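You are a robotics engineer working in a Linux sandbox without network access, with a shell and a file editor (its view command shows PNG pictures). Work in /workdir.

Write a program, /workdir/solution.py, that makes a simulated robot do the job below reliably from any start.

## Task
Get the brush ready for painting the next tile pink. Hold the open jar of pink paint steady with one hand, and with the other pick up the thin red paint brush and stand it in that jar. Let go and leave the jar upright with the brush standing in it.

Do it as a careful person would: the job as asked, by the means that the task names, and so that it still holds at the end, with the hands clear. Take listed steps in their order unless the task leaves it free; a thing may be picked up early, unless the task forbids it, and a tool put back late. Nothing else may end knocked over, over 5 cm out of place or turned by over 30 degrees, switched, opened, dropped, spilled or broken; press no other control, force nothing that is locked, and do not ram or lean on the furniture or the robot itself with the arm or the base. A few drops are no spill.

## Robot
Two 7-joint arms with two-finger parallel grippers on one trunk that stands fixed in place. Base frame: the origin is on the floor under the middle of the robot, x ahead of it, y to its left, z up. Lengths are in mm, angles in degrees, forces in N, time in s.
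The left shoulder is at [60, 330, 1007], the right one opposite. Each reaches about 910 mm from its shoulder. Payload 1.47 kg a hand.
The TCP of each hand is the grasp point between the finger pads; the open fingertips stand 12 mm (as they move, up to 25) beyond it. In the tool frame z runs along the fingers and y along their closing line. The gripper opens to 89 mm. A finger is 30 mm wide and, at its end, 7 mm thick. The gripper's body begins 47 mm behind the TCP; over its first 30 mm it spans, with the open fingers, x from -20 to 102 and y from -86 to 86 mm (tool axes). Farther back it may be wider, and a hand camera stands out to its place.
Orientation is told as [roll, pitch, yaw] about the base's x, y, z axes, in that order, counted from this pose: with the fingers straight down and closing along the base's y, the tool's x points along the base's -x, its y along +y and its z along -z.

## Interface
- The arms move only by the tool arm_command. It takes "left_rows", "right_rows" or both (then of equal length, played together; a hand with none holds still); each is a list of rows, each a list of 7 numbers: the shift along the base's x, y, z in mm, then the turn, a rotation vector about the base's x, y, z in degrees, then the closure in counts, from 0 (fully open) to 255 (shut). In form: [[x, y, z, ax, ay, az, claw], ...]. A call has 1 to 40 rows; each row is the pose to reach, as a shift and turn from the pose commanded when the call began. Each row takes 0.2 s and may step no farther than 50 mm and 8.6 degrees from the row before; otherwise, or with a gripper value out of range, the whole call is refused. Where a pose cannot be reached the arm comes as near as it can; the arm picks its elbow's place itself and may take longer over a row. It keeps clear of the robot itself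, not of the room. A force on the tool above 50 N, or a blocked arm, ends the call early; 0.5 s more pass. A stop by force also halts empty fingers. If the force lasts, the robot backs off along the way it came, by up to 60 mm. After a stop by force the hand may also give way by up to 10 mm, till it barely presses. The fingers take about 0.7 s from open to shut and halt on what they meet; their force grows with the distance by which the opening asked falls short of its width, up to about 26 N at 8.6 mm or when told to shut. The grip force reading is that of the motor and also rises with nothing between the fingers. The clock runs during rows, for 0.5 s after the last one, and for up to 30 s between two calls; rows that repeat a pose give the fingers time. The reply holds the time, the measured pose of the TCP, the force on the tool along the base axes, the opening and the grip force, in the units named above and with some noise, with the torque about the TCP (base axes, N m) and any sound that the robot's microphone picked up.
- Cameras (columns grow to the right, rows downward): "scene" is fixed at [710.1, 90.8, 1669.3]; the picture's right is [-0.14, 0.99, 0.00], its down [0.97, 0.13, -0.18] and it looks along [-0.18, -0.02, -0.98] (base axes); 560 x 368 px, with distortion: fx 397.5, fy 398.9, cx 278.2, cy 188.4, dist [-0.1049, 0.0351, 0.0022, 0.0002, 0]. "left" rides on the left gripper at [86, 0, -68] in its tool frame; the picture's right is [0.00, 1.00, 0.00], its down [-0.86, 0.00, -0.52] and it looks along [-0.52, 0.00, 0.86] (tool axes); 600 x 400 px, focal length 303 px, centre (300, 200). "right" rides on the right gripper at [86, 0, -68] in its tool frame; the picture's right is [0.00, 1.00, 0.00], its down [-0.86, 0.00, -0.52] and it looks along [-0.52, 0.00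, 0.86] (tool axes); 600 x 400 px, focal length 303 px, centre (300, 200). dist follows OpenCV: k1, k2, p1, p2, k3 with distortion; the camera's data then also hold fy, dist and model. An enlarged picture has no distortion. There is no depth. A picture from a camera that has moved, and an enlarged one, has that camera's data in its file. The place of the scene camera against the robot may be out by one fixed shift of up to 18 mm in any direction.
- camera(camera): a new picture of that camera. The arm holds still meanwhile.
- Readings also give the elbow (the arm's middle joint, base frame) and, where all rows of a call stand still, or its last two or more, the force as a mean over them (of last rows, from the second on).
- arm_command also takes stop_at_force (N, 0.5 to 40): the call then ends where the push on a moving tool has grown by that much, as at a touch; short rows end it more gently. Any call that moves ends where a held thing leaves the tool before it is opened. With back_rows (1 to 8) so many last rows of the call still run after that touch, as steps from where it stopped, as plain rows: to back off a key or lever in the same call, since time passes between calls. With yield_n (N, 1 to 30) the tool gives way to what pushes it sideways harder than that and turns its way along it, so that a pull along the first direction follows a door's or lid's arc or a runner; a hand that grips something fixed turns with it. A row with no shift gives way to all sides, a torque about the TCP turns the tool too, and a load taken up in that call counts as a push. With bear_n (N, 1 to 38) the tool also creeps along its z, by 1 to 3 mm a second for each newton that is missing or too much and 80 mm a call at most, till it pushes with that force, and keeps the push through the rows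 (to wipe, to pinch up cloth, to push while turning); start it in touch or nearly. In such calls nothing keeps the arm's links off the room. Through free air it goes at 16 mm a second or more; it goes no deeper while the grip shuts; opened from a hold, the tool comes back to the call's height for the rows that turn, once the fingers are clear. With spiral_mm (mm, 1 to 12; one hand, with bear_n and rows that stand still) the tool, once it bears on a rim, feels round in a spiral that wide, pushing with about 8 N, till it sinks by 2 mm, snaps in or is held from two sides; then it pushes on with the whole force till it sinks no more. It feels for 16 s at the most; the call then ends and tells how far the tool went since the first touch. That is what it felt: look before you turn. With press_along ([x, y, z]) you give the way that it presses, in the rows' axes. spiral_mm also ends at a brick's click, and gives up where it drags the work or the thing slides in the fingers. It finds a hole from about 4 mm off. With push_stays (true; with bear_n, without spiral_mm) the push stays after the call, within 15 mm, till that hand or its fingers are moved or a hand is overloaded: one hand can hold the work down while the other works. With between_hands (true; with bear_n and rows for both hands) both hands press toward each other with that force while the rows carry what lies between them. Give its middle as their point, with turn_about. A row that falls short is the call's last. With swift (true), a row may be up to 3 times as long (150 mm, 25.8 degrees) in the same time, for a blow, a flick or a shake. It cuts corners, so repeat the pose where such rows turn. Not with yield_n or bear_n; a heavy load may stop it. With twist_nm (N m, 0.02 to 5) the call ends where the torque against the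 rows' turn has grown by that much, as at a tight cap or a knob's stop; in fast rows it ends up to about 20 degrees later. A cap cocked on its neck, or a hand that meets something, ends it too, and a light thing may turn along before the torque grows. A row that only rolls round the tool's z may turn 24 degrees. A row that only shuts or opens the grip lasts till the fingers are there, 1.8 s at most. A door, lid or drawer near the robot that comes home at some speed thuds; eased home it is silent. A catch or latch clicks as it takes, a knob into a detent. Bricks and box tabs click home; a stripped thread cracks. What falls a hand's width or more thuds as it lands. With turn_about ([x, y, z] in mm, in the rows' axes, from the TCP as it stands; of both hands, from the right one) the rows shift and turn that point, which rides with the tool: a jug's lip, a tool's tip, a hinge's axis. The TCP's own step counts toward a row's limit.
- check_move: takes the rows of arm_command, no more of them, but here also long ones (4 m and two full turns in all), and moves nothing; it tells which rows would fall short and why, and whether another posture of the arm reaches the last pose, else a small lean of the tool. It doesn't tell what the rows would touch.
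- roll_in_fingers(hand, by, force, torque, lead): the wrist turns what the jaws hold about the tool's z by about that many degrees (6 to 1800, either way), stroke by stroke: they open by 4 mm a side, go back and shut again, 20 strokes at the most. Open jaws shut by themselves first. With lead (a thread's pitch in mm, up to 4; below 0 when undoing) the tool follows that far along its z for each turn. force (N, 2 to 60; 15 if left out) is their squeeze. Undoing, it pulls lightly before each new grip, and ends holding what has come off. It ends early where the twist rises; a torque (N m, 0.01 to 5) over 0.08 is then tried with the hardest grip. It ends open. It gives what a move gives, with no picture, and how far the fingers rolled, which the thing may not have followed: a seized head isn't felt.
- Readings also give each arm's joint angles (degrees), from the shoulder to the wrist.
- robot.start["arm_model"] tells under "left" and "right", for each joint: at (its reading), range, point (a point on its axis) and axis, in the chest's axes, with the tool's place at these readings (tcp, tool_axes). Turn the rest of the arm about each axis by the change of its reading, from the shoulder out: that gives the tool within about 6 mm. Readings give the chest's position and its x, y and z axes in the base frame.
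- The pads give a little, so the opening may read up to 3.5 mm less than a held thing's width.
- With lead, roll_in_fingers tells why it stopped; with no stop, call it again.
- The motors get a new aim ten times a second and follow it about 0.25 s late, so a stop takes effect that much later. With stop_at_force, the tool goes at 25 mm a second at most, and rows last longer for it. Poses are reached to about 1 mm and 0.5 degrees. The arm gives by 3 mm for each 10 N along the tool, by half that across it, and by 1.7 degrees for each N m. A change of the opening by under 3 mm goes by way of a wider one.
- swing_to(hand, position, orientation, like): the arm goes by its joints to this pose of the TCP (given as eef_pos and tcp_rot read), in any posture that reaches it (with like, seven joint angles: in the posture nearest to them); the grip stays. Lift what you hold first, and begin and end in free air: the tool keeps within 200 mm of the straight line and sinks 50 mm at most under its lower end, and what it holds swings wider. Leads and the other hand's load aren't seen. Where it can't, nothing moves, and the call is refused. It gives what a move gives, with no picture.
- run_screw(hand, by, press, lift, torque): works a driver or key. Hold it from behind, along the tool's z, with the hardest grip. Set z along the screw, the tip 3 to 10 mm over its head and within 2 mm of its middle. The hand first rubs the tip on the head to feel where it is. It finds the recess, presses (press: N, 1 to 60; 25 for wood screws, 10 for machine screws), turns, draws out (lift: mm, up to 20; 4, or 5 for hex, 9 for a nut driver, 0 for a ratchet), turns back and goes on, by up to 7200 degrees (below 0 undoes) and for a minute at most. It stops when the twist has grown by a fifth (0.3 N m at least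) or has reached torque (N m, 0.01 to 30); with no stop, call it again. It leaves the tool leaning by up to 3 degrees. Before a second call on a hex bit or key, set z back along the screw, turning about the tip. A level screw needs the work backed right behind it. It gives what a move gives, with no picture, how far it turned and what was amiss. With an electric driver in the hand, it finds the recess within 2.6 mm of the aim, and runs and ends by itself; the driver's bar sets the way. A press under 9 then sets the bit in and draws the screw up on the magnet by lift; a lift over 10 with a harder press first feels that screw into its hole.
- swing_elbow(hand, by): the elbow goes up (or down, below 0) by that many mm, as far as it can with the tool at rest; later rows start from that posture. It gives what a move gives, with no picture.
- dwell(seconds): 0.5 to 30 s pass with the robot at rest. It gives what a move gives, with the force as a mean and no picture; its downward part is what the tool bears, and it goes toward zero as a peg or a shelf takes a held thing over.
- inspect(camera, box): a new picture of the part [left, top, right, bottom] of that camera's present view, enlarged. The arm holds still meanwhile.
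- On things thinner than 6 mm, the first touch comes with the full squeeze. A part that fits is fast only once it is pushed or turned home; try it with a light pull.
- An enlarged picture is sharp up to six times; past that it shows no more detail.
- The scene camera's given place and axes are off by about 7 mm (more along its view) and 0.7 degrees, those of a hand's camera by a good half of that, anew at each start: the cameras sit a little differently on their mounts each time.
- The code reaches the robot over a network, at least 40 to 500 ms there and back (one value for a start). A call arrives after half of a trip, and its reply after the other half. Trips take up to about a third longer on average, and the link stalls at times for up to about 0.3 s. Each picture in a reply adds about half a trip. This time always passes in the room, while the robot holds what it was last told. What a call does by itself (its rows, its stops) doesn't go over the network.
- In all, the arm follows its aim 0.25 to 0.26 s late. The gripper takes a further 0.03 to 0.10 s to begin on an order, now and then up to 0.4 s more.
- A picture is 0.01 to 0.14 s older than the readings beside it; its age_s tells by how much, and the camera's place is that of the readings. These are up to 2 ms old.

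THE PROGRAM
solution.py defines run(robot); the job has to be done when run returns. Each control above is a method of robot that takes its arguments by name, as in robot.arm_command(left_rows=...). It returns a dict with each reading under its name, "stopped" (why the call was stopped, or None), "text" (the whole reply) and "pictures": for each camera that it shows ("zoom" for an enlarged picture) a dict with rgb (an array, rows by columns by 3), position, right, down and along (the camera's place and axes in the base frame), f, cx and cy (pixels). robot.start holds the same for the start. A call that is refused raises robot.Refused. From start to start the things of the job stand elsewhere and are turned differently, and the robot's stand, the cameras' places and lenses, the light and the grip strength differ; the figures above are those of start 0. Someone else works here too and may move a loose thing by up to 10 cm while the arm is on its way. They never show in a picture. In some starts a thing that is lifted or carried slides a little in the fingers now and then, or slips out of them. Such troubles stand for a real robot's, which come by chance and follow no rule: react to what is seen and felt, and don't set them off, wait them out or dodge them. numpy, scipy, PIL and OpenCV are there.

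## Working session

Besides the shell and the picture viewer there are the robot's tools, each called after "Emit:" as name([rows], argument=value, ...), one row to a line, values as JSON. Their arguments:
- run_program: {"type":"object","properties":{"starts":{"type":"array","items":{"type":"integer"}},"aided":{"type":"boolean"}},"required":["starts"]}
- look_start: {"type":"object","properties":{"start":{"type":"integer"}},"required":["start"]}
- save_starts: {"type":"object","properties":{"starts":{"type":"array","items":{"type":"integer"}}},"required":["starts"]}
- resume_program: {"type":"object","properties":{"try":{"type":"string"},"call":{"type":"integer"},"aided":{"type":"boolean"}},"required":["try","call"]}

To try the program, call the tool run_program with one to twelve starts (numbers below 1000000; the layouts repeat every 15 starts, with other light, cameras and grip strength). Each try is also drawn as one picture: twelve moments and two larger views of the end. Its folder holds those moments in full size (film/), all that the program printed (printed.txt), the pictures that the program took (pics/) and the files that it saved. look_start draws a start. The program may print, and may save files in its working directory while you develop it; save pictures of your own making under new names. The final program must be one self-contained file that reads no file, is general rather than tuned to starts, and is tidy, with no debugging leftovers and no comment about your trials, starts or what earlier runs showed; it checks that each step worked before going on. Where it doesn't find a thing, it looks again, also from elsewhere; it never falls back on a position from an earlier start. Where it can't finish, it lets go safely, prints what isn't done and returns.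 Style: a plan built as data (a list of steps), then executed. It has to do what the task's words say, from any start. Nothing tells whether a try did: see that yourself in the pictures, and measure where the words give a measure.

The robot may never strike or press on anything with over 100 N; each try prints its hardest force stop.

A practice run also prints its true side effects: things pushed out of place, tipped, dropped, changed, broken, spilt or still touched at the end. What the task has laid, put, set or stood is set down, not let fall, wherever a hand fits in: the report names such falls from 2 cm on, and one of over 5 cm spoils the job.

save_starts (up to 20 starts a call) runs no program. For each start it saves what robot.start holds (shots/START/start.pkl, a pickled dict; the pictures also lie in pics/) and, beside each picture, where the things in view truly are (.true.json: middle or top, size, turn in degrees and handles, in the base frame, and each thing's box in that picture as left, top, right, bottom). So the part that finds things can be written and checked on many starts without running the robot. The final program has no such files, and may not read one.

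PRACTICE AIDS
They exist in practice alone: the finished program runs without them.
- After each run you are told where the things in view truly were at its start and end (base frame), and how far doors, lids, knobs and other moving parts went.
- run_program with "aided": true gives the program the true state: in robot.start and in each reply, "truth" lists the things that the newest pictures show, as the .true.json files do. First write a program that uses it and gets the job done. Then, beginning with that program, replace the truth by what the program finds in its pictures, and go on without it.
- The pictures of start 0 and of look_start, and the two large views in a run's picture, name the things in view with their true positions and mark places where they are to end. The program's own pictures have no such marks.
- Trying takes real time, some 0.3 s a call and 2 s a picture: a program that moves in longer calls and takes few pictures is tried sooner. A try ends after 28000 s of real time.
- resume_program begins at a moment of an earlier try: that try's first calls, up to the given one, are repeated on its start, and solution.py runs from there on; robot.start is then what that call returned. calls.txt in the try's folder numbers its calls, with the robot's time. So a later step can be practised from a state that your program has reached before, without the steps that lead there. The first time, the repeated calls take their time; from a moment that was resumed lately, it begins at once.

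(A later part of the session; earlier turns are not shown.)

Emit:
run_program(starts=[627330,266101,744197,367443,796699,693740,941466,842242,742343,655974,921685,536051])

```text
start 627330: the program ran to its end; ended at 104 s after 71 calls; force stops 0; side effects: none; picture: runs/020_start627330/film.png
truly, at the start (base frame, mm): paint jar middle [783.0, 194.0, 754.0], turned 128.0 degrees; fine paint brush middle [545.0, -55.0, 723.0], turned -43.0 degrees; spray bottle button middle [629.0, -329.0, 861.0], slid to -0.0 (shut 0.0, open 4.0); sanding disc middle [540.0, -165.0, 720.0], turned -135.0 degrees; folding palette middle [592.0, -101.0, 728.0], turned -135.0 degrees; spray head middle [629.0, -329.0, 788.0], turned -115.0 degrees; flat paint brush middle [610.0, -202.0, 737.0], turned -70.0 degrees; palette lid middle [665.0, -175.0, 725.0], turned to 180.0 degrees (shut 0.0, open 180.0); spray bottle middle [629.0, -329.0, 780.0], turned -115.0 degrees; marker middle [652.0, -273.0, 729.0], turned -48.0 degrees; round paint brush middle [717.0, -153.0, 736.0], turned 97.0 degrees; marker cap middle [706.0, -225.0, 730.0], turned -48.0 degrees; cutting mat middle [746.0, -88.0, 721.0], turned -135.0 degrees; bear dish middle [724.0, 43.0, 736.0], turned -139.0 degrees; piglet tile middle [759.0, -63.0, 730.0], turned -143.0 degrees; paint tube middle [690.0, -292.0, 729.0], turned -98.0 degrees
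truly, at the end (base frame, mm): paint jar middle [783.0, 195.0, 754.0], turned 128.0 degrees; fine paint brush middle [768.0, 170.0, 813.0], turned 137.0 degrees; bear dish middle [724.0, 43.0, 736.0], turned -139.0 degrees; paint pot cap middle [803.0, 89.0, 763.0], turned 19.0 degrees; paint pot cap middle [826.0, 115.0, 763.0], turned 10.0 degrees; paint pot middle [803.0, 89.0, 746.0], turned 19.0 degrees; paint pot middle [826.0, 115.0, 746.0], turned 10.0 degrees; panda tile middle [804.0, 33.0, 730.0], turned -137.0 degrees; paint pot cap middle [851.0, 93.0, 763.0], turned 1.0 degrees; bubble wrap middle [897.0, 251.0, 724.0], its own corners [[921.0, 300.0, 739.0], [857.0, 224.0, 735.0], [876.0, 201.0, 738.0], [939.0, 277.0, 735.0]], 90% lying open; piglet tile middle [759.0, -63.0, 730.0], turned -143.0 degrees; folding palette middle [592.0, -101.0, 728.0], turned -135.0 degrees; paint pot cap middle [876.0, 72.0, 763.0], turned -8.0 degrees; cutting mat middle [746.0, -88.0, 721.0], turned -135.0 degrees; paint pot middle [876.0, 72.0, 746.0], turned -8.0 degrees; cow tile middle [854.0, -8.0, 730.0], turned -147.0 degrees
truly, parts that move: spray bottle button slides from 0 (shut) to 4 (open) mm: -0 at the start, -0 to -0 on the way, -0 at the end; palette lid turns from 0 (shut) to 180 (open) degrees: 180 at the start, 180 to 180 on the way, 180 at the end
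Done: the brush stands in the upright jar and both hands are clear.

start 266101: the program ran to its end; ended at 105 s after 71 calls; force stops 0; side effects: none; picture: runs/020_start266101/film.png
truly, at the start (base frame, mm): paint jar middle [779.0, 120.0, 754.0], turned -119.0 degrees; fine paint brush middle [545.0, -126.0, 723.0], turned -43.0 degrees; spray bottle button middle [629.0, -399.0, 861.0], slid to -0.0 (shut 0.0, open 4.0); spray head middle [629.0, -399.0, 788.0], turned -115.0 degrees; flat paint brush middle [610.0, -273.0, 737.0], turned -70.0 degrees; sanding disc middle [540.0, -235.0, 720.0], turned -135.0 degrees; spray bottle middle [629.0, -399.0, 780.0], turned -115.0 degrees; folding palette middle [592.0, -172.0, 728.0], turned -135.0 degrees; palette lid middle [665.0, -246.0, 725.0], turned to 180.0 degrees (shut 0.0, open 180.0); marker middle [652.0, -344.0, 729.0], turned -48.0 degrees; marker cap middle [706.0, -296.0, 730.0], turned -48.0 degrees; round paint brush middle [717.0, -223.0, 736.0], turned 97.0 degrees; paint tube middle [690.0, -362.0, 729.0], turned -98.0 degrees; paint tube middle [662.0, -416.0, 727.0], turned 117.0 degrees; small tube cap middle [721.0, -367.0, 731.0], turned -98.0 degrees; paint tube middle [705.0, -388.0, 729.0], turned -101.0 degrees
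truly, at the end (base frame, mm): paint jar middle [779.0, 120.0, 754.0], turned -119.0 degrees; fine paint brush middle [762.0, 96.0, 813.0], turned 135.0 degrees; bear dish middle [724.0, -27.0, 736.0], turned -139.0 degrees; paint pot cap middle [803.0, 18.0, 763.0], turned 19.0 degrees; paint pot cap middle [826.0, 44.0, 763.0], turned 10.0 degrees; paint pot middle [803.0, 18.0, 746.0], turned 19.0 degrees; paint pot middle [826.0, 44.0, 746.0], turned 10.0 degrees; panda tile middle [804.0, -38.0, 730.0], turned -137.0 degrees; bubble wrap middle [897.0, 180.0, 724.0], its own corners [[921.0, 230.0, 739.0], [857.0, 154.0, 735.0], [876.0, 131.0, 738.0], [939.0, 206.0, 735.0]], 90% lying open; paint pot cap middle [851.0, 23.0, 763.0], turned 1.0 degrees; piglet tile middle [759.0, -133.0, 730.0], turned -143.0 degrees; folding palette middle [592.0, -172.0, 728.0], turned -135.0 degrees; cutting mat middle [746.0, -159.0, 721.0], turned -135.0 degrees; paint pot cap middle [876.0, 1.0, 763.0], turned -8.0 degrees; paint pot middle [876.0, 1.0, 746.0], turned -8.0 degrees; cow tile middle [854.0, -79.0, 730.0], turned -147.0 degrees
truly, parts that move: spray bottle button slides from 0 (shut) to 4 (open) mm: -0 at the start, -0 to -0 on the way, -0 at the end; palette lid turns from 0 (shut) to 180 (open) degrees: 180 at the start, 180 to 180 on the way, 180 at the end
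Done: the brush stands in the upright jar and both hands are clear.

start 744197: the program ran to its end; ended at 115 s after 71 calls; force stops 0; side effects: none; picture: runs/020_start744197/film.png
truly, at the start (base frame, mm): paint jar middle [805.0, 128.0, 756.0], turned -84.0 degrees; fine paint brush middle [545.0, -126.0, 723.0], turned -43.0 degrees; sanding disc middle [540.0, -235.0, 720.0], turned -135.0 degrees; folding palette middle [592.0, -172.0, 728.0], turned -135.0 degrees; spray bottle button middle [629.0, -399.0, 861.0], slid to -0.0 (shut 0.0, open 4.0); flat paint brush middle [610.0, -273.0, 737.0], turned -70.0 degrees; spray head middle [629.0, -399.0, 788.0], turned -115.0 degrees; palette lid middle [665.0, -246.0, 725.0], turned to 180.0 degrees (shut 0.0, open 180.0); spray bottle middle [629.0, -399.0, 780.0], turned -115.0 degrees; marker middle [652.0, -344.0, 729.0], turned -48.0 degrees; round paint brush middle [717.0, -223.0, 736.0], turned 97.0 degrees; marker cap middle [706.0, -296.0, 730.0], turned -48.0 degrees; cutting mat middle [746.0, -159.0, 721.0], turned -135.0 degrees; bear dish middle [724.0, -27.0, 736.0], turned -139.0 degrees; paint tube middle [690.0, -362.0, 729.0], turned -98.0 degrees; piglet tile middle [759.0, -133.0, 730.0], turned -143.0 degrees
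truly, at the end (base frame, mm): paint jar middle [807.0, 130.0, 756.0], turned -84.0 degrees; fine paint brush middle [792.0, 107.0, 815.0], turned 127.0 degrees; bear dish middle [724.0, -27.0, 736.0], turned -139.0 degrees; paint pot cap middle [803.0, 18.0, 763.0], turned 19.0 degrees; paint pot cap middle [826.0, 44.0, 763.0], turned 10.0 degrees; paint pot middle [803.0, 18.0, 746.0], turned 19.0 degrees; paint pot middle [826.0, 44.0, 746.0], turned 10.0 degrees; bubble wrap middle [897.0, 180.0, 724.0], its own corners [[921.0, 230.0, 739.0], [857.0, 154.0, 735.0], [876.0, 131.0, 738.0], [939.0, 206.0, 735.0]], 90% lying open; paint pot cap middle [851.0, 23.0, 763.0], turned 1.0 degrees; panda tile middle [804.0, -38.0, 730.0], turned -137.0 degrees; piglet tile middle [759.0, -133.0, 730.0], turned -143.0 degrees; paint pot cap middle [876.0, 1.0, 763.0], turned -8.0 degrees; paint pot middle [876.0, 1.0, 746.0], turned -8.0 degrees; cutting mat middle [746.0, -159.0, 721.0], turned -135.0 degrees; folding palette middle [592.0, -172.0, 728.0], turned -135.0 degrees; paint pot cap middle [900.0, -21.0, 763.0], turned -17.0 degrees
truly, parts that move: spray bottle button slides from 0 (shut) to 4 (open) mm: -0 at the start, -0 to -0 on the way, -0 at the end; palette lid turns from 0 (shut) to 180 (open) degrees: 180 at the start, 180 to 180 on the way, 180 at the end
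Done: the brush stands in the upright jar and both hands are clear.

start 367443: the program ran to its end; ended at 108 s after 71 calls; force stops 0; side effects: none; picture: runs/020_start367443/film.png
truly, at the start (base frame, mm): paint jar middle [809.0, 134.0, 754.0], turned -147.0 degrees; fine paint brush middle [545.0, -126.0, 723.0], turned -43.0 degrees; folding palette middle [592.0, -172.0, 728.0], turned -135.0 degrees; sanding disc middle [540.0, -235.0, 720.0], turned -135.0 degrees; flat paint brush middle [610.0, -273.0, 737.0], turned -70.0 degrees; spray bottle button middle [629.0, -400.0, 861.0], slid to -0.0 (shut 0.0, open 4.0); spray head middle [629.0, -400.0, 788.0], turned -115.0 degrees; palette lid middle [665.0, -246.0, 725.0], turned to 180.0 degrees (shut 0.0, open 180.0); bear dish middle [724.0, -28.0, 736.0], turned -139.0 degrees; round paint brush middle [717.0, -224.0, 736.0], turned 97.0 degrees; spray bottle middle [629.0, -400.0, 780.0], turned -115.0 degrees; cutting mat middle [746.0, -159.0, 721.0], turned -135.0 degrees; piglet tile middle [759.0, -134.0, 730.0], turned -143.0 degrees; marker middle [652.0, -344.0, 729.0], turned -48.0 degrees; marker cap middle [706.0, -296.0, 730.0], turned -48.0 degrees
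truly, at the end (base frame, mm): paint jar middle [810.0, 135.0, 754.0], turned -146.0 degrees; fine paint brush middle [793.0, 111.0, 814.0], turned 133.0 degrees; bear dish middle [724.0, -28.0, 736.0], turned -139.0 degrees; paint pot cap middle [803.0, 18.0, 763.0], turned 19.0 degrees; paint pot middle [803.0, 18.0, 746.0], turned 19.0 degrees; paint pot cap middle [826.0, 44.0, 763.0], turned 10.0 degrees; paint pot middle [826.0, 44.0, 746.0], turned 10.0 degrees; bubble wrap middle [897.0, 180.0, 724.0], its own corners [[921.0, 229.0, 739.0], [857.0, 153.0, 735.0], [876.0, 131.0, 738.0], [939.0, 206.0, 735.0]], 90% lying open; paint pot cap middle [851.0, 22.0, 763.0], turned 1.0 degrees; panda tile middle [804.0, -38.0, 730.0], turned -137.0 degrees; paint pot cap middle [876.0, 1.0, 763.0], turned -8.0 degrees; piglet tile middle [759.0, -134.0, 730.0], turned -143.0 degrees; paint pot middle [876.0, 1.0, 746.0], turned -8.0 degrees; cutting mat middle [746.0, -159.0, 721.0], turned -135.0 degrees; paint pot cap middle [900.0, -21.0, 763.0], turned -17.0 degrees; paint pot rack middle [876.0, -23.0, 733.0], turned -131.0 degrees
truly, parts that move: spray bottle button slides from 0 (shut) to 4 (open) mm: -0 at the start, -0 to -0 on the way, -0 at the end; palette lid turns from 0 (shut) to 180 (open) degrees: 180 at the start, 180 to 180 on the way, 180 at the end
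Done: the brush stands in the upright jar and both hands are clear.

start 796699: the program ran to its end; ended at 109 s after 71 calls; force stops 0; side effects: none; picture: runs/020_start796699/film.png
truly, at the start (base frame, mm): paint jar middle [796.0, 125.0, 756.0], turned -40.0 degrees; fine paint brush middle [545.0, -126.0, 723.0], turned -43.0 degrees; sanding disc middle [540.0, -235.0, 720.0], turned -135.0 degrees; spray bottle button middle [629.0, -399.0, 861.0], slid to -0.0 (shut 0.0, open 4.0); folding palette middle [592.0, -172.0, 728.0], turned -135.0 degrees
truly, at the end (base frame, mm): paint jar middle [796.0, 125.0, 756.0], turned -40.0 degrees; fine paint brush middle [783.0, 102.0, 816.0], turned 130.0 degrees; bear dish middle [724.0, -27.0, 736.0], turned -140.0 degrees; paint pot cap middle [803.0, 18.0, 763.0], turned 19.0 degrees; paint pot cap middle [826.0, 44.0, 763.0], turned 10.0 degrees; paint pot middle [803.0, 18.0, 746.0], turned 19.0 degrees; paint pot middle [826.0, 44.0, 746.0], turned 10.0 degrees; bubble wrap middle [897.0, 180.0, 724.0], its own corners [[921.0, 230.0, 739.0], [857.0, 154.0, 735.0], [876.0, 131.0, 738.0], [939.0, 206.0, 735.0]], 90% lying open; panda tile middle [804.0, -38.0, 730.0], turned -137.0 degrees; paint pot cap middle [851.0, 23.0, 763.0], turned 1.0 degrees; piglet tile middle [759.0, -134.0, 730.0], turned -143.0 degrees; paint pot cap middle [876.0, 1.0, 763.0], turned -8.0 degrees; folding palette middle [592.0, -172.0, 728.0], turned -135.0 degrees; cutting mat middle [746.0, -159.0, 721.0], turned -135.0 degrees; paint pot middle [876.0, 1.0, 746.0], turned -8.0 degrees; cow tile middle [854.0, -79.0, 730.0], turned -147.0 degrees
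truly, parts that move: spray bottle button slides from 0 (shut) to 4 (open) mm: -0 at the start, -0 to -0 on the way, -0 at the end; palette lid turns from 0 (shut) to 180 (open) degrees: 180 at the start, 180 to 180 on the way, 180 at the end
Done: the brush stands in the upright jar and both hands are clear.

start 693740: the program ran to its end; ended at 108 s after 71 calls; force stops 0; side effects: none; picture: runs/020_start693740/film.png
truly, at the start (base frame, mm): paint jar middle [738.0, 78.0, 754.0], turned 169.0 degrees; fine paint brush middle [510.0, -161.0, 723.0], turned -43.0 degrees; folding palette middle [556.0, -208.0, 728.0], turned -135.0 degrees; sanding disc middle [504.0, -271.0, 720.0], turned -135.0 degrees; flat paint brush middle [575.0, -308.0, 737.0], turned -70.0 degrees; spray bottle button middle [594.0, -435.0, 861.0], slid to -0.0 (shut 0.0, open 4.0)
truly, at the end (base frame, mm): paint jar middle [739.0, 79.0, 754.0], turned 170.0 degrees; fine paint brush middle [721.0, 56.0, 813.0], turned 132.0 degrees; bear dish middle [688.0, -63.0, 736.0], turned -139.0 degrees; paint pot cap middle [768.0, -17.0, 763.0], turned 19.0 degrees; paint pot cap middle [791.0, 9.0, 763.0], turned 10.0 degrees; paint pot middle [791.0, 9.0, 746.0], turned 10.0 degrees; paint pot middle [768.0, -17.0, 746.0], turned 19.0 degrees; bubble wrap middle [862.0, 145.0, 724.0], its own corners [[885.0, 194.0, 739.0], [822.0, 118.0, 735.0], [840.0, 95.0, 738.0], [903.0, 171.0, 735.0]], 90% lying open; panda tile middle [768.0, -73.0, 730.0], turned -137.0 degrees; paint pot cap middle [816.0, -13.0, 763.0], turned 1.0 degrees; folding palette middle [556.0, -208.0, 728.0], turned -135.0 degrees; piglet tile middle [723.0, -169.0, 730.0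], turned -143.0 degrees; cutting mat middle [711.0, -194.0, 721.0], turned -135.0 degrees; paint pot cap middle [840.0, -34.0, 763.0], turned -8.0 degrees; paint pot middle [840.0, -35.0, 746.0], turned -8.0 degrees; cow tile middle [819.0, -114.0, 730.0], turned -147.0 degrees
truly, parts that move: spray bottle button slides from 0 (shut) to 4 (open) mm: -0 at the start, -0 to -0 on the way, -0 at the end; palette lid turns from 0 (shut) to 180 (open) degrees: 180 at the start, 180 to 180 on the way, 180 at the end
Done: the brush stands in the upright jar and both hands are clear.

start 941466: the program ran to its end; ended at 116 s after 71 calls; force stops 0; side effects: none; picture: runs/020_start941466/film.png
truly, at the start (base frame, mm): paint jar middle [841.0, 157.0, 756.0], turned 127.0 degrees; fine paint brush middle [581.0, -90.0, 723.0], turned -43.0 degrees; spray bottle button middle [665.0, -364.0, 861.0], slid to -0.0 (shut 0.0, open 4.0); sanding disc middle [575.0, -200.0, 720.0], turned -135.0 degrees; spray head middle [665.0, -364.0, 788.0], turned -115.0 degrees; folding palette middle [627.0, -137.0, 728.0], turned -135.0 degrees; flat paint brush middle [646.0, -238.0, 737.0], turned -70.0 degrees; spray bottle middle [665.0, -364.0, 780.0], turned -115.0 degrees; palette lid middle [700.0, -210.0, 725.0], turned to 180.0 degrees (shut 0.0, open 180.0); marker middle [687.0, -308.0, 729.0], turned -48.0 degrees
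truly, at the end (base frame, mm): paint jar middle [843.0, 159.0, 756.0], turned 127.0 degrees; fine paint brush middle [825.0, 139.0, 816.0], turned 135.0 degrees; bear dish middle [759.0, 8.0, 736.0], turned -139.0 degrees; paint pot cap middle [839.0, 53.0, 763.0], turned 19.0 degrees; paint pot cap middle [862.0, 80.0, 763.0], turned 10.0 degrees; paint pot middle [839.0, 53.0, 746.0], turned 19.0 degrees; paint pot middle [862.0, 80.0, 746.0], turned 10.0 degrees; bubble wrap middle [933.0, 215.0, 724.0], its own corners [[956.0, 265.0, 739.0], [893.0, 189.0, 735.0], [911.0, 166.0, 738.0], [974.0, 241.0, 735.0]], 90% lying open; panda tile middle [839.0, -2.0, 730.0], turned -137.0 degrees; paint pot cap middle [886.0, 58.0, 763.0], turned 1.0 degrees; piglet tile middle [794.0, -98.0, 730.0], turned -143.0 degrees; paint pot cap middle [911.0, 36.0, 763.0], turned -8.0 degrees; paint pot middle [911.0, 36.0, 746.0], turned -8.0 degrees; cutting mat middle [782.0, -123.0, 721.0], turned -135.0 degrees; folding palette middle [627.0, -137.0, 728.0], turned -135.0 degrees; cow tile middle [890.0, -43.0, 730.0], turned -147.0 degrees
truly, parts that move: spray bottle button slides from 0 (shut) to 4 (open) mm: -0 at the start, -0 to -0 on the way, -0 at the end; palette lid turns from 0 (shut) to 180 (open) degrees: 180 at the start, 180 to 180 on the way, 180 at the end
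Done: the brush stands in the upright jar and both hands are clear.

start 842242: the program ran to its end; ended at 121 s after 71 calls; force stops 0; side effects: none; picture: runs/020_start842242/film.png
truly, at the start (base frame, mm): paint jar middle [833.0, 173.0, 754.0], turned 32.0 degrees; fine paint brush middle [581.0, -90.0, 723.0], turned -43.0 degrees; sanding disc middle [575.0, -200.0, 720.0], turned -135.0 degrees; spray bottle button middle [665.0, -364.0, 861.0], slid to -0.0 (shut 0.0, open 4.0); folding palette middle [627.0, -137.0, 728.0], turned -135.0 degrees; spray head middle [665.0, -364.0, 788.0], turned -115.0 degrees; flat paint brush middle [646.0, -238.0, 737.0], turned -70.0 degrees; spray bottle middle [665.0, -364.0, 780.0], turned -115.0 degrees; palette lid middle [700.0, -210.0, 725.0], turned to 180.0 degrees (shut 0.0, open 180.0); marker middle [687.0, -308.0, 729.0], turned -48.0 degrees; round paint brush middle [752.0, -188.0, 736.0], turned 97.0 degrees; marker cap middle [741.0, -260.0, 730.0], turned -48.0 degrees
truly, at the end (base frame, mm): paint jar middle [834.0, 174.0, 754.0], turned 33.0 degrees; fine paint brush middle [818.0, 150.0, 813.0], turned 127.0 degrees; bear dish middle [759.0, 8.0, 736.0], turned -139.0 degrees; paint pot cap middle [838.0, 53.0, 763.0], turned 19.0 degrees; paint pot middle [838.0, 53.0, 746.0], turned 19.0 degrees; paint pot cap middle [862.0, 80.0, 763.0], turned 10.0 degrees; paint pot middle [862.0, 80.0, 746.0], turned 10.0 degrees; paint pot cap middle [886.0, 58.0, 763.0], turned 1.0 degrees; bubble wrap middle [933.0, 215.0, 724.0], its own corners [[956.0, 265.0, 739.0], [893.0, 189.0, 735.0], [911.0, 166.0, 738.0], [974.0, 241.0, 735.0]], 90% lying open; panda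 tile middle [839.0, -2.0, 730.0], turned -137.0 degrees; paint pot cap middle [911.0, 36.0, 763.0], turned -8.0 degrees; piglet tile middle [794.0, -98.0, 730.0], turned -143.0 degrees; paint pot middle [911.0, 36.0, 746.0], turned -8.0 degrees; cutting mat middle [782.0, -123.0, 721.0], turned -135.0 degrees; folding palette middle [627.0, -137.0, 728.0], turned -135.0 degrees; paint pot cap middle [936.0, 15.0, 763.0], turned -17.0 degrees
truly, parts that move: spray bottle button slides from 0 (shut) to 4 (open) mm: -0 at the start, -0 to -0 on the way, -0 at the end; palette lid turns from 0 (shut) to 180 (open) degrees: 180 at the start, 180 to 180 on the way, 180 at the end
Done: the brush stands in the upright jar and both hands are clear.

start 742343: the program ran to its end; ended at 130 s after 71 calls; force stops 0; side effects: none; picture: runs/020_start742343/film.png
truly, at the start (base frame, mm): paint jar middle [803.0, 121.0, 756.0], turned -19.0 degrees; fine paint brush middle [545.0, -126.0, 723.0], turned -43.0 degrees; sanding disc middle [540.0, -235.0, 720.0], turned -135.0 degrees; folding palette middle [592.0, -172.0, 728.0], turned -135.0 degrees; spray bottle button middle [629.0, -399.0, 861.0], slid to -0.0 (shut 0.0, open 4.0); flat paint brush middle [610.0, -273.0, 737.0], turned -70.0 degrees; spray head middle [629.0, -399.0, 788.0], turned -115.0 degrees; palette lid middle [665.0, -246.0, 725.0], turned to 180.0 degrees (shut 0.0, open 180.0); spray bottle middle [629.0, -399.0, 780.0], turned -115.0 degrees; marker middle [652.0, -344.0, 729.0], turned -48.0 degrees; round paint brush middle [717.0, -223.0, 736.0], turned 97.0 degrees; marker cap middle [706.0, -296.0, 730.0], turned -48.0 degrees; cutting mat middle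 [746.0, -159.0, 721.0], turned -135.0 degrees; paint tube middle [690.0, -362.0, 729.0], turned -98.0 degrees; bear dish middle [724.0, -27.0, 736.0], turned -139.0 degrees; piglet tile middle [759.0, -133.0, 730.0], turned -143.0 degrees
truly, at the end (base frame, mm): paint jar middle [804.0, 122.0, 756.0], turned -20.0 degrees; fine paint brush middle [787.0, 102.0, 816.0], turned 128.0 degrees; bear dish middle [724.0, -27.0, 736.0], turned -139.0 degrees; paint pot cap middle [803.0, 18.0, 763.0], turned 19.0 degrees; paint pot cap middle [826.0, 44.0, 763.0], turned 10.0 degrees; paint pot middle [826.0, 44.0, 746.0], turned 10.0 degrees; paint pot middle [803.0, 18.0, 746.0], turned 19.0 degrees; bubble wrap middle [897.0, 180.0, 724.0], its own corners [[921.0, 230.0, 739.0], [857.0, 154.0, 735.0], [876.0, 131.0, 738.0], [939.0, 206.0, 735.0]], 90% lying open; panda tile middle [804.0, -38.0, 730.0], turned -137.0 degrees; paint pot cap middle [851.0, 23.0, 763.0], turned 1.0 degrees; piglet tile middle [759.0, -133.0, 730.0], turned -143.0 degrees; paint pot cap middle [876.0, 1.0, 763.0], turned -8.0 degrees; cutting mat middle [746.0, -159.0, 721.0], turned -135.0 degrees; folding palette middle [591.0, -172.0, 728.0], turned -135.0 degrees; paint pot middle [876.0, 1.0, 746.0], turned -8.0 degrees; cow tile middle [854.0, -79.0, 730.0], turned -147.0 degrees
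truly, parts that move: spray bottle button slides from 0 (shut) to 4 (open) mm: -0 at the start, -0 to -0 on the way, -0 at the end; palette lid turns from 0 (shut) to 180 (open) degrees: 180 at the start, 180 to 180 on the way, 180 at the end
Done: the brush stands in the upright jar and both hands are clear.

start 655974: the program ran to its end; ended at 110 s after 71 calls; force stops 0; side effects: none; picture: runs/020_start655974/film.png
truly, at the start (base frame, mm): paint jar middle [794.0, 131.0, 754.0], turned 11.0 degrees; fine paint brush middle [545.0, -126.0, 723.0], turned -43.0 degrees; spray bottle button middle [629.0, -399.0, 861.0], slid to -0.0 (shut 0.0, open 4.0); sanding disc middle [540.0, -235.0, 720.0], turned -135.0 degrees; spray head middle [629.0, -399.0, 788.0], turned -115.0 degrees; folding palette middle [592.0, -172.0, 728.0], turned -135.0 degrees; flat paint brush middle [610.0, -273.0, 737.0], turned -70.0 degrees; spray bottle middle [629.0, -399.0, 780.0], turned -115.0 degrees; palette lid middle [665.0, -246.0, 725.0], turned to 180.0 degrees (shut 0.0, open 180.0); marker middle [652.0, -344.0, 729.0], turned -48.0 degrees
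truly, at the end (base frame, mm): paint jar middle [795.0, 131.0, 754.0], turned 11.0 degrees; fine paint brush middle [777.0, 107.0, 813.0], turned 134.0 degrees; bear dish middle [724.0, -27.0, 736.0], turned -139.0 degrees; paint pot cap middle [803.0, 18.0, 763.0], turned 19.0 degrees; paint pot middle [803.0, 18.0, 746.0], turned 19.0 degrees; paint pot cap middle [826.0, 44.0, 763.0], turned 10.0 degrees; paint pot middle [826.0, 44.0, 746.0], turned 10.0 degrees; bubble wrap middle [897.0, 180.0, 724.0], its own corners [[921.0, 230.0, 739.0], [857.0, 154.0, 735.0], [876.0, 131.0, 738.0], [939.0, 206.0, 735.0]], 90% lying open; panda tile middle [804.0, -38.0, 730.0], turned -137.0 degrees; paint pot cap middle [851.0, 23.0, 763.0], turned 1.0 degrees; piglet tile middle [759.0, -133.0, 730.0], turned -143.0 degrees; paint pot cap middle [876.0, 1.0, 763.0], turned -8.0 degrees; folding palette middle [592.0, -172.0, 728.0], turned -135.0 degrees; cutting mat middle [746.0, -159.0, 721.0], turned -135.0 degrees; paint pot middle [876.0, 1.0, 746.0], turned -8.0 degrees; cow tile middle [854.0, -79.0, 730.0], turned -147.0 degrees
truly, parts that move: spray bottle button slides from 0 (shut) to 4 (open) mm: -0 at the start, -0 to -0 on the way, -0 at the end; palette lid turns from 0 (shut) to 180 (open) degrees: 180 at the start, 180 to 180 on the way, 180 at the end
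Done: the brush stands in the upright jar and both hands are clear.

start 921685: the program ran to its end; ended at 117 s after 71 calls; force stops 0; side effects: none; picture: runs/020_start921685/film.png
truly, at the start (base frame, mm): paint jar middle [775.0, 119.0, 754.0], turned -45.0 degrees; fine paint brush middle [581.0, -91.0, 723.0], turned -43.0 degrees; sanding disc middle [575.0, -200.0, 720.0], turned -135.0 degrees; spray bottle button middle [665.0, -364.0, 861.0], slid to -0.0 (shut 0.0, open 4.0); folding palette middle [627.0, -137.0, 728.0], turned -135.0 degrees
truly, at the end (base frame, mm): paint jar middle [775.0, 119.0, 754.0], turned -45.0 degrees; fine paint brush middle [758.0, 95.0, 813.0], turned 133.0 degrees; bear dish middle [759.0, 8.0, 736.0], turned -139.0 degrees; paint pot cap middle [838.0, 53.0, 763.0], turned 19.0 degrees; paint pot cap middle [862.0, 79.0, 763.0], turned 10.0 degrees; paint pot middle [838.0, 53.0, 746.0], turned 19.0 degrees; folding palette middle [627.0, -137.0, 728.0], turned -135.0 degrees; paint pot middle [862.0, 79.0, 746.0], turned 10.0 degrees; paint pot cap middle [886.0, 58.0, 763.0], turned 1.0 degrees; piglet tile middle [794.0, -98.0, 730.0], turned -143.0 degrees; panda tile middle [839.0, -2.0, 730.0], turned -137.0 degrees; cutting mat middle [782.0, -123.0, 721.0], turned -135.0 degrees; bubble wrap middle [933.0, 215.0, 724.0], its own corners [[956.0, 265.0, 739.0], [893.0, 189.0, 735.0], [911.0, 166.0, 738.0], [974.0, 241.0, 735.0]], 90% lying open; sanding disc middle [575.0, -200.0, 720.0], turned -135.0 degrees; round paint brush middle [752.0, -188.0, 736.0], turned 97.0 degrees; paint pot cap middle [911.0, 36.0, 763.0], turned -8.0 degrees
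truly, parts that move: spray bottle button slides from 0 (shut) to 4 (open) mm: -0 at the start, -0 to -0 on the way, -0 at the end; palette lid turns from 0 (shut) to 180 (open) degrees: 180 at the start, 180 to 180 on the way, 180 at the end
Done: the brush stands in the upright jar and both hands are clear.

start 536051: the program ran to its end; ended at 120 s after 71 calls; force stops 0; side effects: none; picture: runs/020_start536051/film.png
truly, at the start (base frame, mm): paint jar middle [789.0, 50.0, 756.0], turned -85.0 degrees; fine paint brush middle [545.0, -197.0, 723.0], turned -43.0 degrees; sanding disc middle [540.0, -306.0, 720.0], turned -135.0 degrees
truly, at the end (base frame, mm): paint jar middle [789.0, 50.0, 756.0], turned -85.0 degrees; fine paint brush middle [770.0, 28.0, 814.0], turned 123.0 degrees; bear dish middle [724.0, -98.0, 736.0], turned -140.0 degrees; paint pot cap middle [803.0, -53.0, 763.0], turned 19.0 degrees; paint pot cap middle [826.0, -27.0, 763.0], turned 10.0 degrees; paint pot middle [826.0, -27.0, 746.0], turned 10.0 degrees; paint pot middle [803.0, -53.0, 746.0], turned 19.0 degrees; bubble wrap middle [897.0, 109.0, 724.0], its own corners [[921.0, 159.0, 739.0], [857.0, 83.0, 735.0], [876.0, 60.0, 738.0], [939.0, 135.0, 735.0]], 90% lying open; panda tile middle [804.0, -108.0, 730.0], turned -137.0 degrees; paint pot cap middle [851.0, -48.0, 763.0], turned 1.0 degrees; piglet tile middle [759.0, -204.0, 730.0], turned -143.0 degrees; folding palette middle [592.0, -243.0, 728.0], turned -135.0 degrees; paint pot cap middle [876.0, -70.0, 763.0], turned -8.0 degrees; cutting mat middle [746.0, -230.0, 721.0], turned -135.0 degrees; paint pot middle [876.0, -70.0, 746.0], turned -8.0 degrees; cow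 tile middle [854.0, -150.0, 730.0], turned -147.0 degrees
truly, parts that move: spray bottle button slides from 0 (shut) to 4 (open) mm: -0 at the start, -0 to -0 on the way, -0 at the end; palette lid turns from 0 (shut) to 180 (open) degrees: 180 at the start, 180 to 180 on the way, 180 at the end
Done: the brush stands in the upright jar and both hands are clear.
```

Emit:
run_program(starts=[499,450013])

```text
start 499: the program ran to its end; ended at 123 s after 71 calls; force stops 0; side effects: none; picture: runs/021_start499/film.png
truly, at the start (base frame, mm): paint jar middle [796.0, 125.0, 756.0], turned -40.0 degrees; fine paint brush middle [545.0, -126.0, 723.0], turned -43.0 degrees; spray bottle button middle [629.0, -399.0, 861.0], slid to -0.0 (shut 0.0, open 4.0); spray head middle [629.0, -399.0, 788.0], turned -115.0 degrees; sanding disc middle [540.0, -235.0, 720.0], turned -135.0 degrees; flat paint brush middle [610.0, -273.0, 737.0], turned -70.0 degrees; folding palette middle [592.0, -172.0, 728.0], turned -135.0 degrees; spray bottle middle [629.0, -399.0, 780.0], turned -115.0 degrees; palette lid middle [665.0, -246.0, 725.0], turned to 180.0 degrees (shut 0.0, open 180.0); marker middle [652.0, -344.0, 729.0], turned -48.0 degrees; round paint brush middle [717.0, -223.0, 736.0], turned 97.0 degrees; marker cap middle [706.0, -296.0, 730.0], turned -48.0 degrees; paint tube middle [690.0, -362.0, 729.0], turned -98.0 degrees; small tube cap middle [637.0, -429.0, 728.0], turned 117.0 degrees; paint tube middle [662.0, -416.0, 727.0], turned 117.0 degrees; small tube cap middle [721.0, -367.0, 731.0], turned -98.0 degrees
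truly, at the end (base frame, mm): paint jar middle [797.0, 126.0, 756.0], turned -39.0 degrees; fine paint brush middle [784.0, 102.0, 815.0], turned 124.0 degrees; bear dish middle [724.0, -27.0, 736.0], turned -140.0 degrees; paint pot cap middle [803.0, 18.0, 763.0], turned 19.0 degrees; paint pot cap middle [826.0, 44.0, 763.0], turned 10.0 degrees; paint pot middle [803.0, 18.0, 746.0], turned 19.0 degrees; paint pot middle [826.0, 44.0, 746.0], turned 10.0 degrees; bubble wrap middle [897.0, 180.0, 724.0], its own corners [[921.0, 230.0, 739.0], [857.0, 154.0, 735.0], [876.0, 131.0, 738.0], [939.0, 206.0, 735.0]], 90% lying open; panda tile middle [804.0, -38.0, 730.0], turned -137.0 degrees; paint pot cap middle [851.0, 22.0, 763.0], turned 1.0 degrees; piglet tile middle [759.0, -134.0, 730.0], turned -143.0 degrees; paint pot cap middle [876.0, 1.0, 763.0], turned -8.0 degrees; folding palette middle [592.0, -172.0, 728.0], turned -135.0 degrees; cutting mat middle [747.0, -159.0, 721.0], turned -135.0 degrees; paint pot middle [876.0, 1.0, 746.0], turned -8.0 degrees; cow tile middle [854.0, -79.0, 730.0], turned -147.0 degrees
truly, parts that move: spray bottle button slides from 0 (shut) to 4 (open) mm: -0 at the start, -0 to -0 on the way, -0 at the end; palette lid turns from 0 (shut) to 180 (open) degrees: 180 at the start, 180 to 180 on the way, 180 at the end
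Done: the brush stands in the upright jar and both hands are clear.

start 450013: the program ran to its end; ended at 124 s after 71 calls; force stops 0; side effects: none; picture: runs/021_start450013/film.png
truly, at the start (base frame, mm): paint jar middle [750.0, 88.0, 756.0], turned 84.0 degrees; fine paint brush middle [545.0, -126.0, 723.0], turned -43.0 degrees; sanding disc middle [540.0, -235.0, 720.0], turned -135.0 degrees; spray bottle button middle [629.0, -399.0, 861.0], slid to -0.0 (shut 0.0, open 4.0); folding palette middle [592.0, -172.0, 728.0], turned -135.0 degrees; spray head middle [629.0, -399.0, 788.0], turned -115.0 degrees; flat paint brush middle [610.0, -273.0, 737.0], turned -70.0 degrees; palette lid middle [665.0, -246.0, 725.0], turned to 180.0 degrees (shut 0.0, open 180.0); spray bottle middle [629.0, -399.0, 780.0], turned -115.0 degrees; marker middle [652.0, -344.0, 729.0], turned -48.0 degrees; round paint brush middle [717.0, -223.0, 736.0], turned 97.0 degrees; marker cap middle [706.0, -296.0, 730.0], turned -48.0 degrees; paint tube middle [690.0, -362.0, 729.0], turned -98.0 degrees; cutting mat middle [746.0, -159.0, 721.0], turned -135.0 degrees; paint tube middle [662.0, -416.0, 727.0], turned 117.0 degrees; bear dish middle [724.0, -27.0, 736.0], turned -139.0 degrees
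truly, at the end (base frame, mm): paint jar middle [750.0, 88.0, 756.0], turned 84.0 degrees; fine paint brush middle [732.0, 65.0, 815.0], turned 134.0 degrees; bear dish middle [724.0, -27.0, 736.0], turned -139.0 degrees; paint pot cap middle [803.0, 18.0, 763.0], turned 19.0 degrees; paint pot cap middle [826.0, 44.0, 763.0], turned 10.0 degrees; paint pot middle [803.0, 18.0, 746.0], turned 19.0 degrees; paint pot middle [826.0, 44.0, 746.0], turned 10.0 degrees; folding palette middle [592.0, -172.0, 728.0], turned -135.0 degrees; paint pot cap middle [851.0, 23.0, 763.0], turned 1.0 degrees; piglet tile middle [759.0, -134.0, 730.0], turned -143.0 degrees; panda tile middle [804.0, -38.0, 730.0], turned -137.0 degrees; cutting mat middle [746.0, -159.0, 721.0], turned -135.0 degrees; bubble wrap middle [897.0, 180.0, 724.0], its own corners [[921.0, 230.0, 739.0], [857.0, 154.0, 735.0], [876.0, 131.0, 738.0], [939.0, 206.0, 735.0]], 90% lying open; round paint brush middle [717.0, -223.0, 736.0], turned 97.0 degrees; paint pot cap middle [876.0, 1.0, 763.0], turned -8.0 degrees; sanding disc middle [540.0, -235.0, 720.0], turned -135.0 degrees
truly, parts that move: spray bottle button slides from 0 (shut) to 4 (open) mm: -0 at the start, -0 to -0 on the way, -0 at the end; palette lid turns from 0 (shut) to 180 (open) degrees: 180 at the start, 180 to 180 on the way, 180 at the end
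Done: the brush stands in the upright jar and both hands are clear.
```

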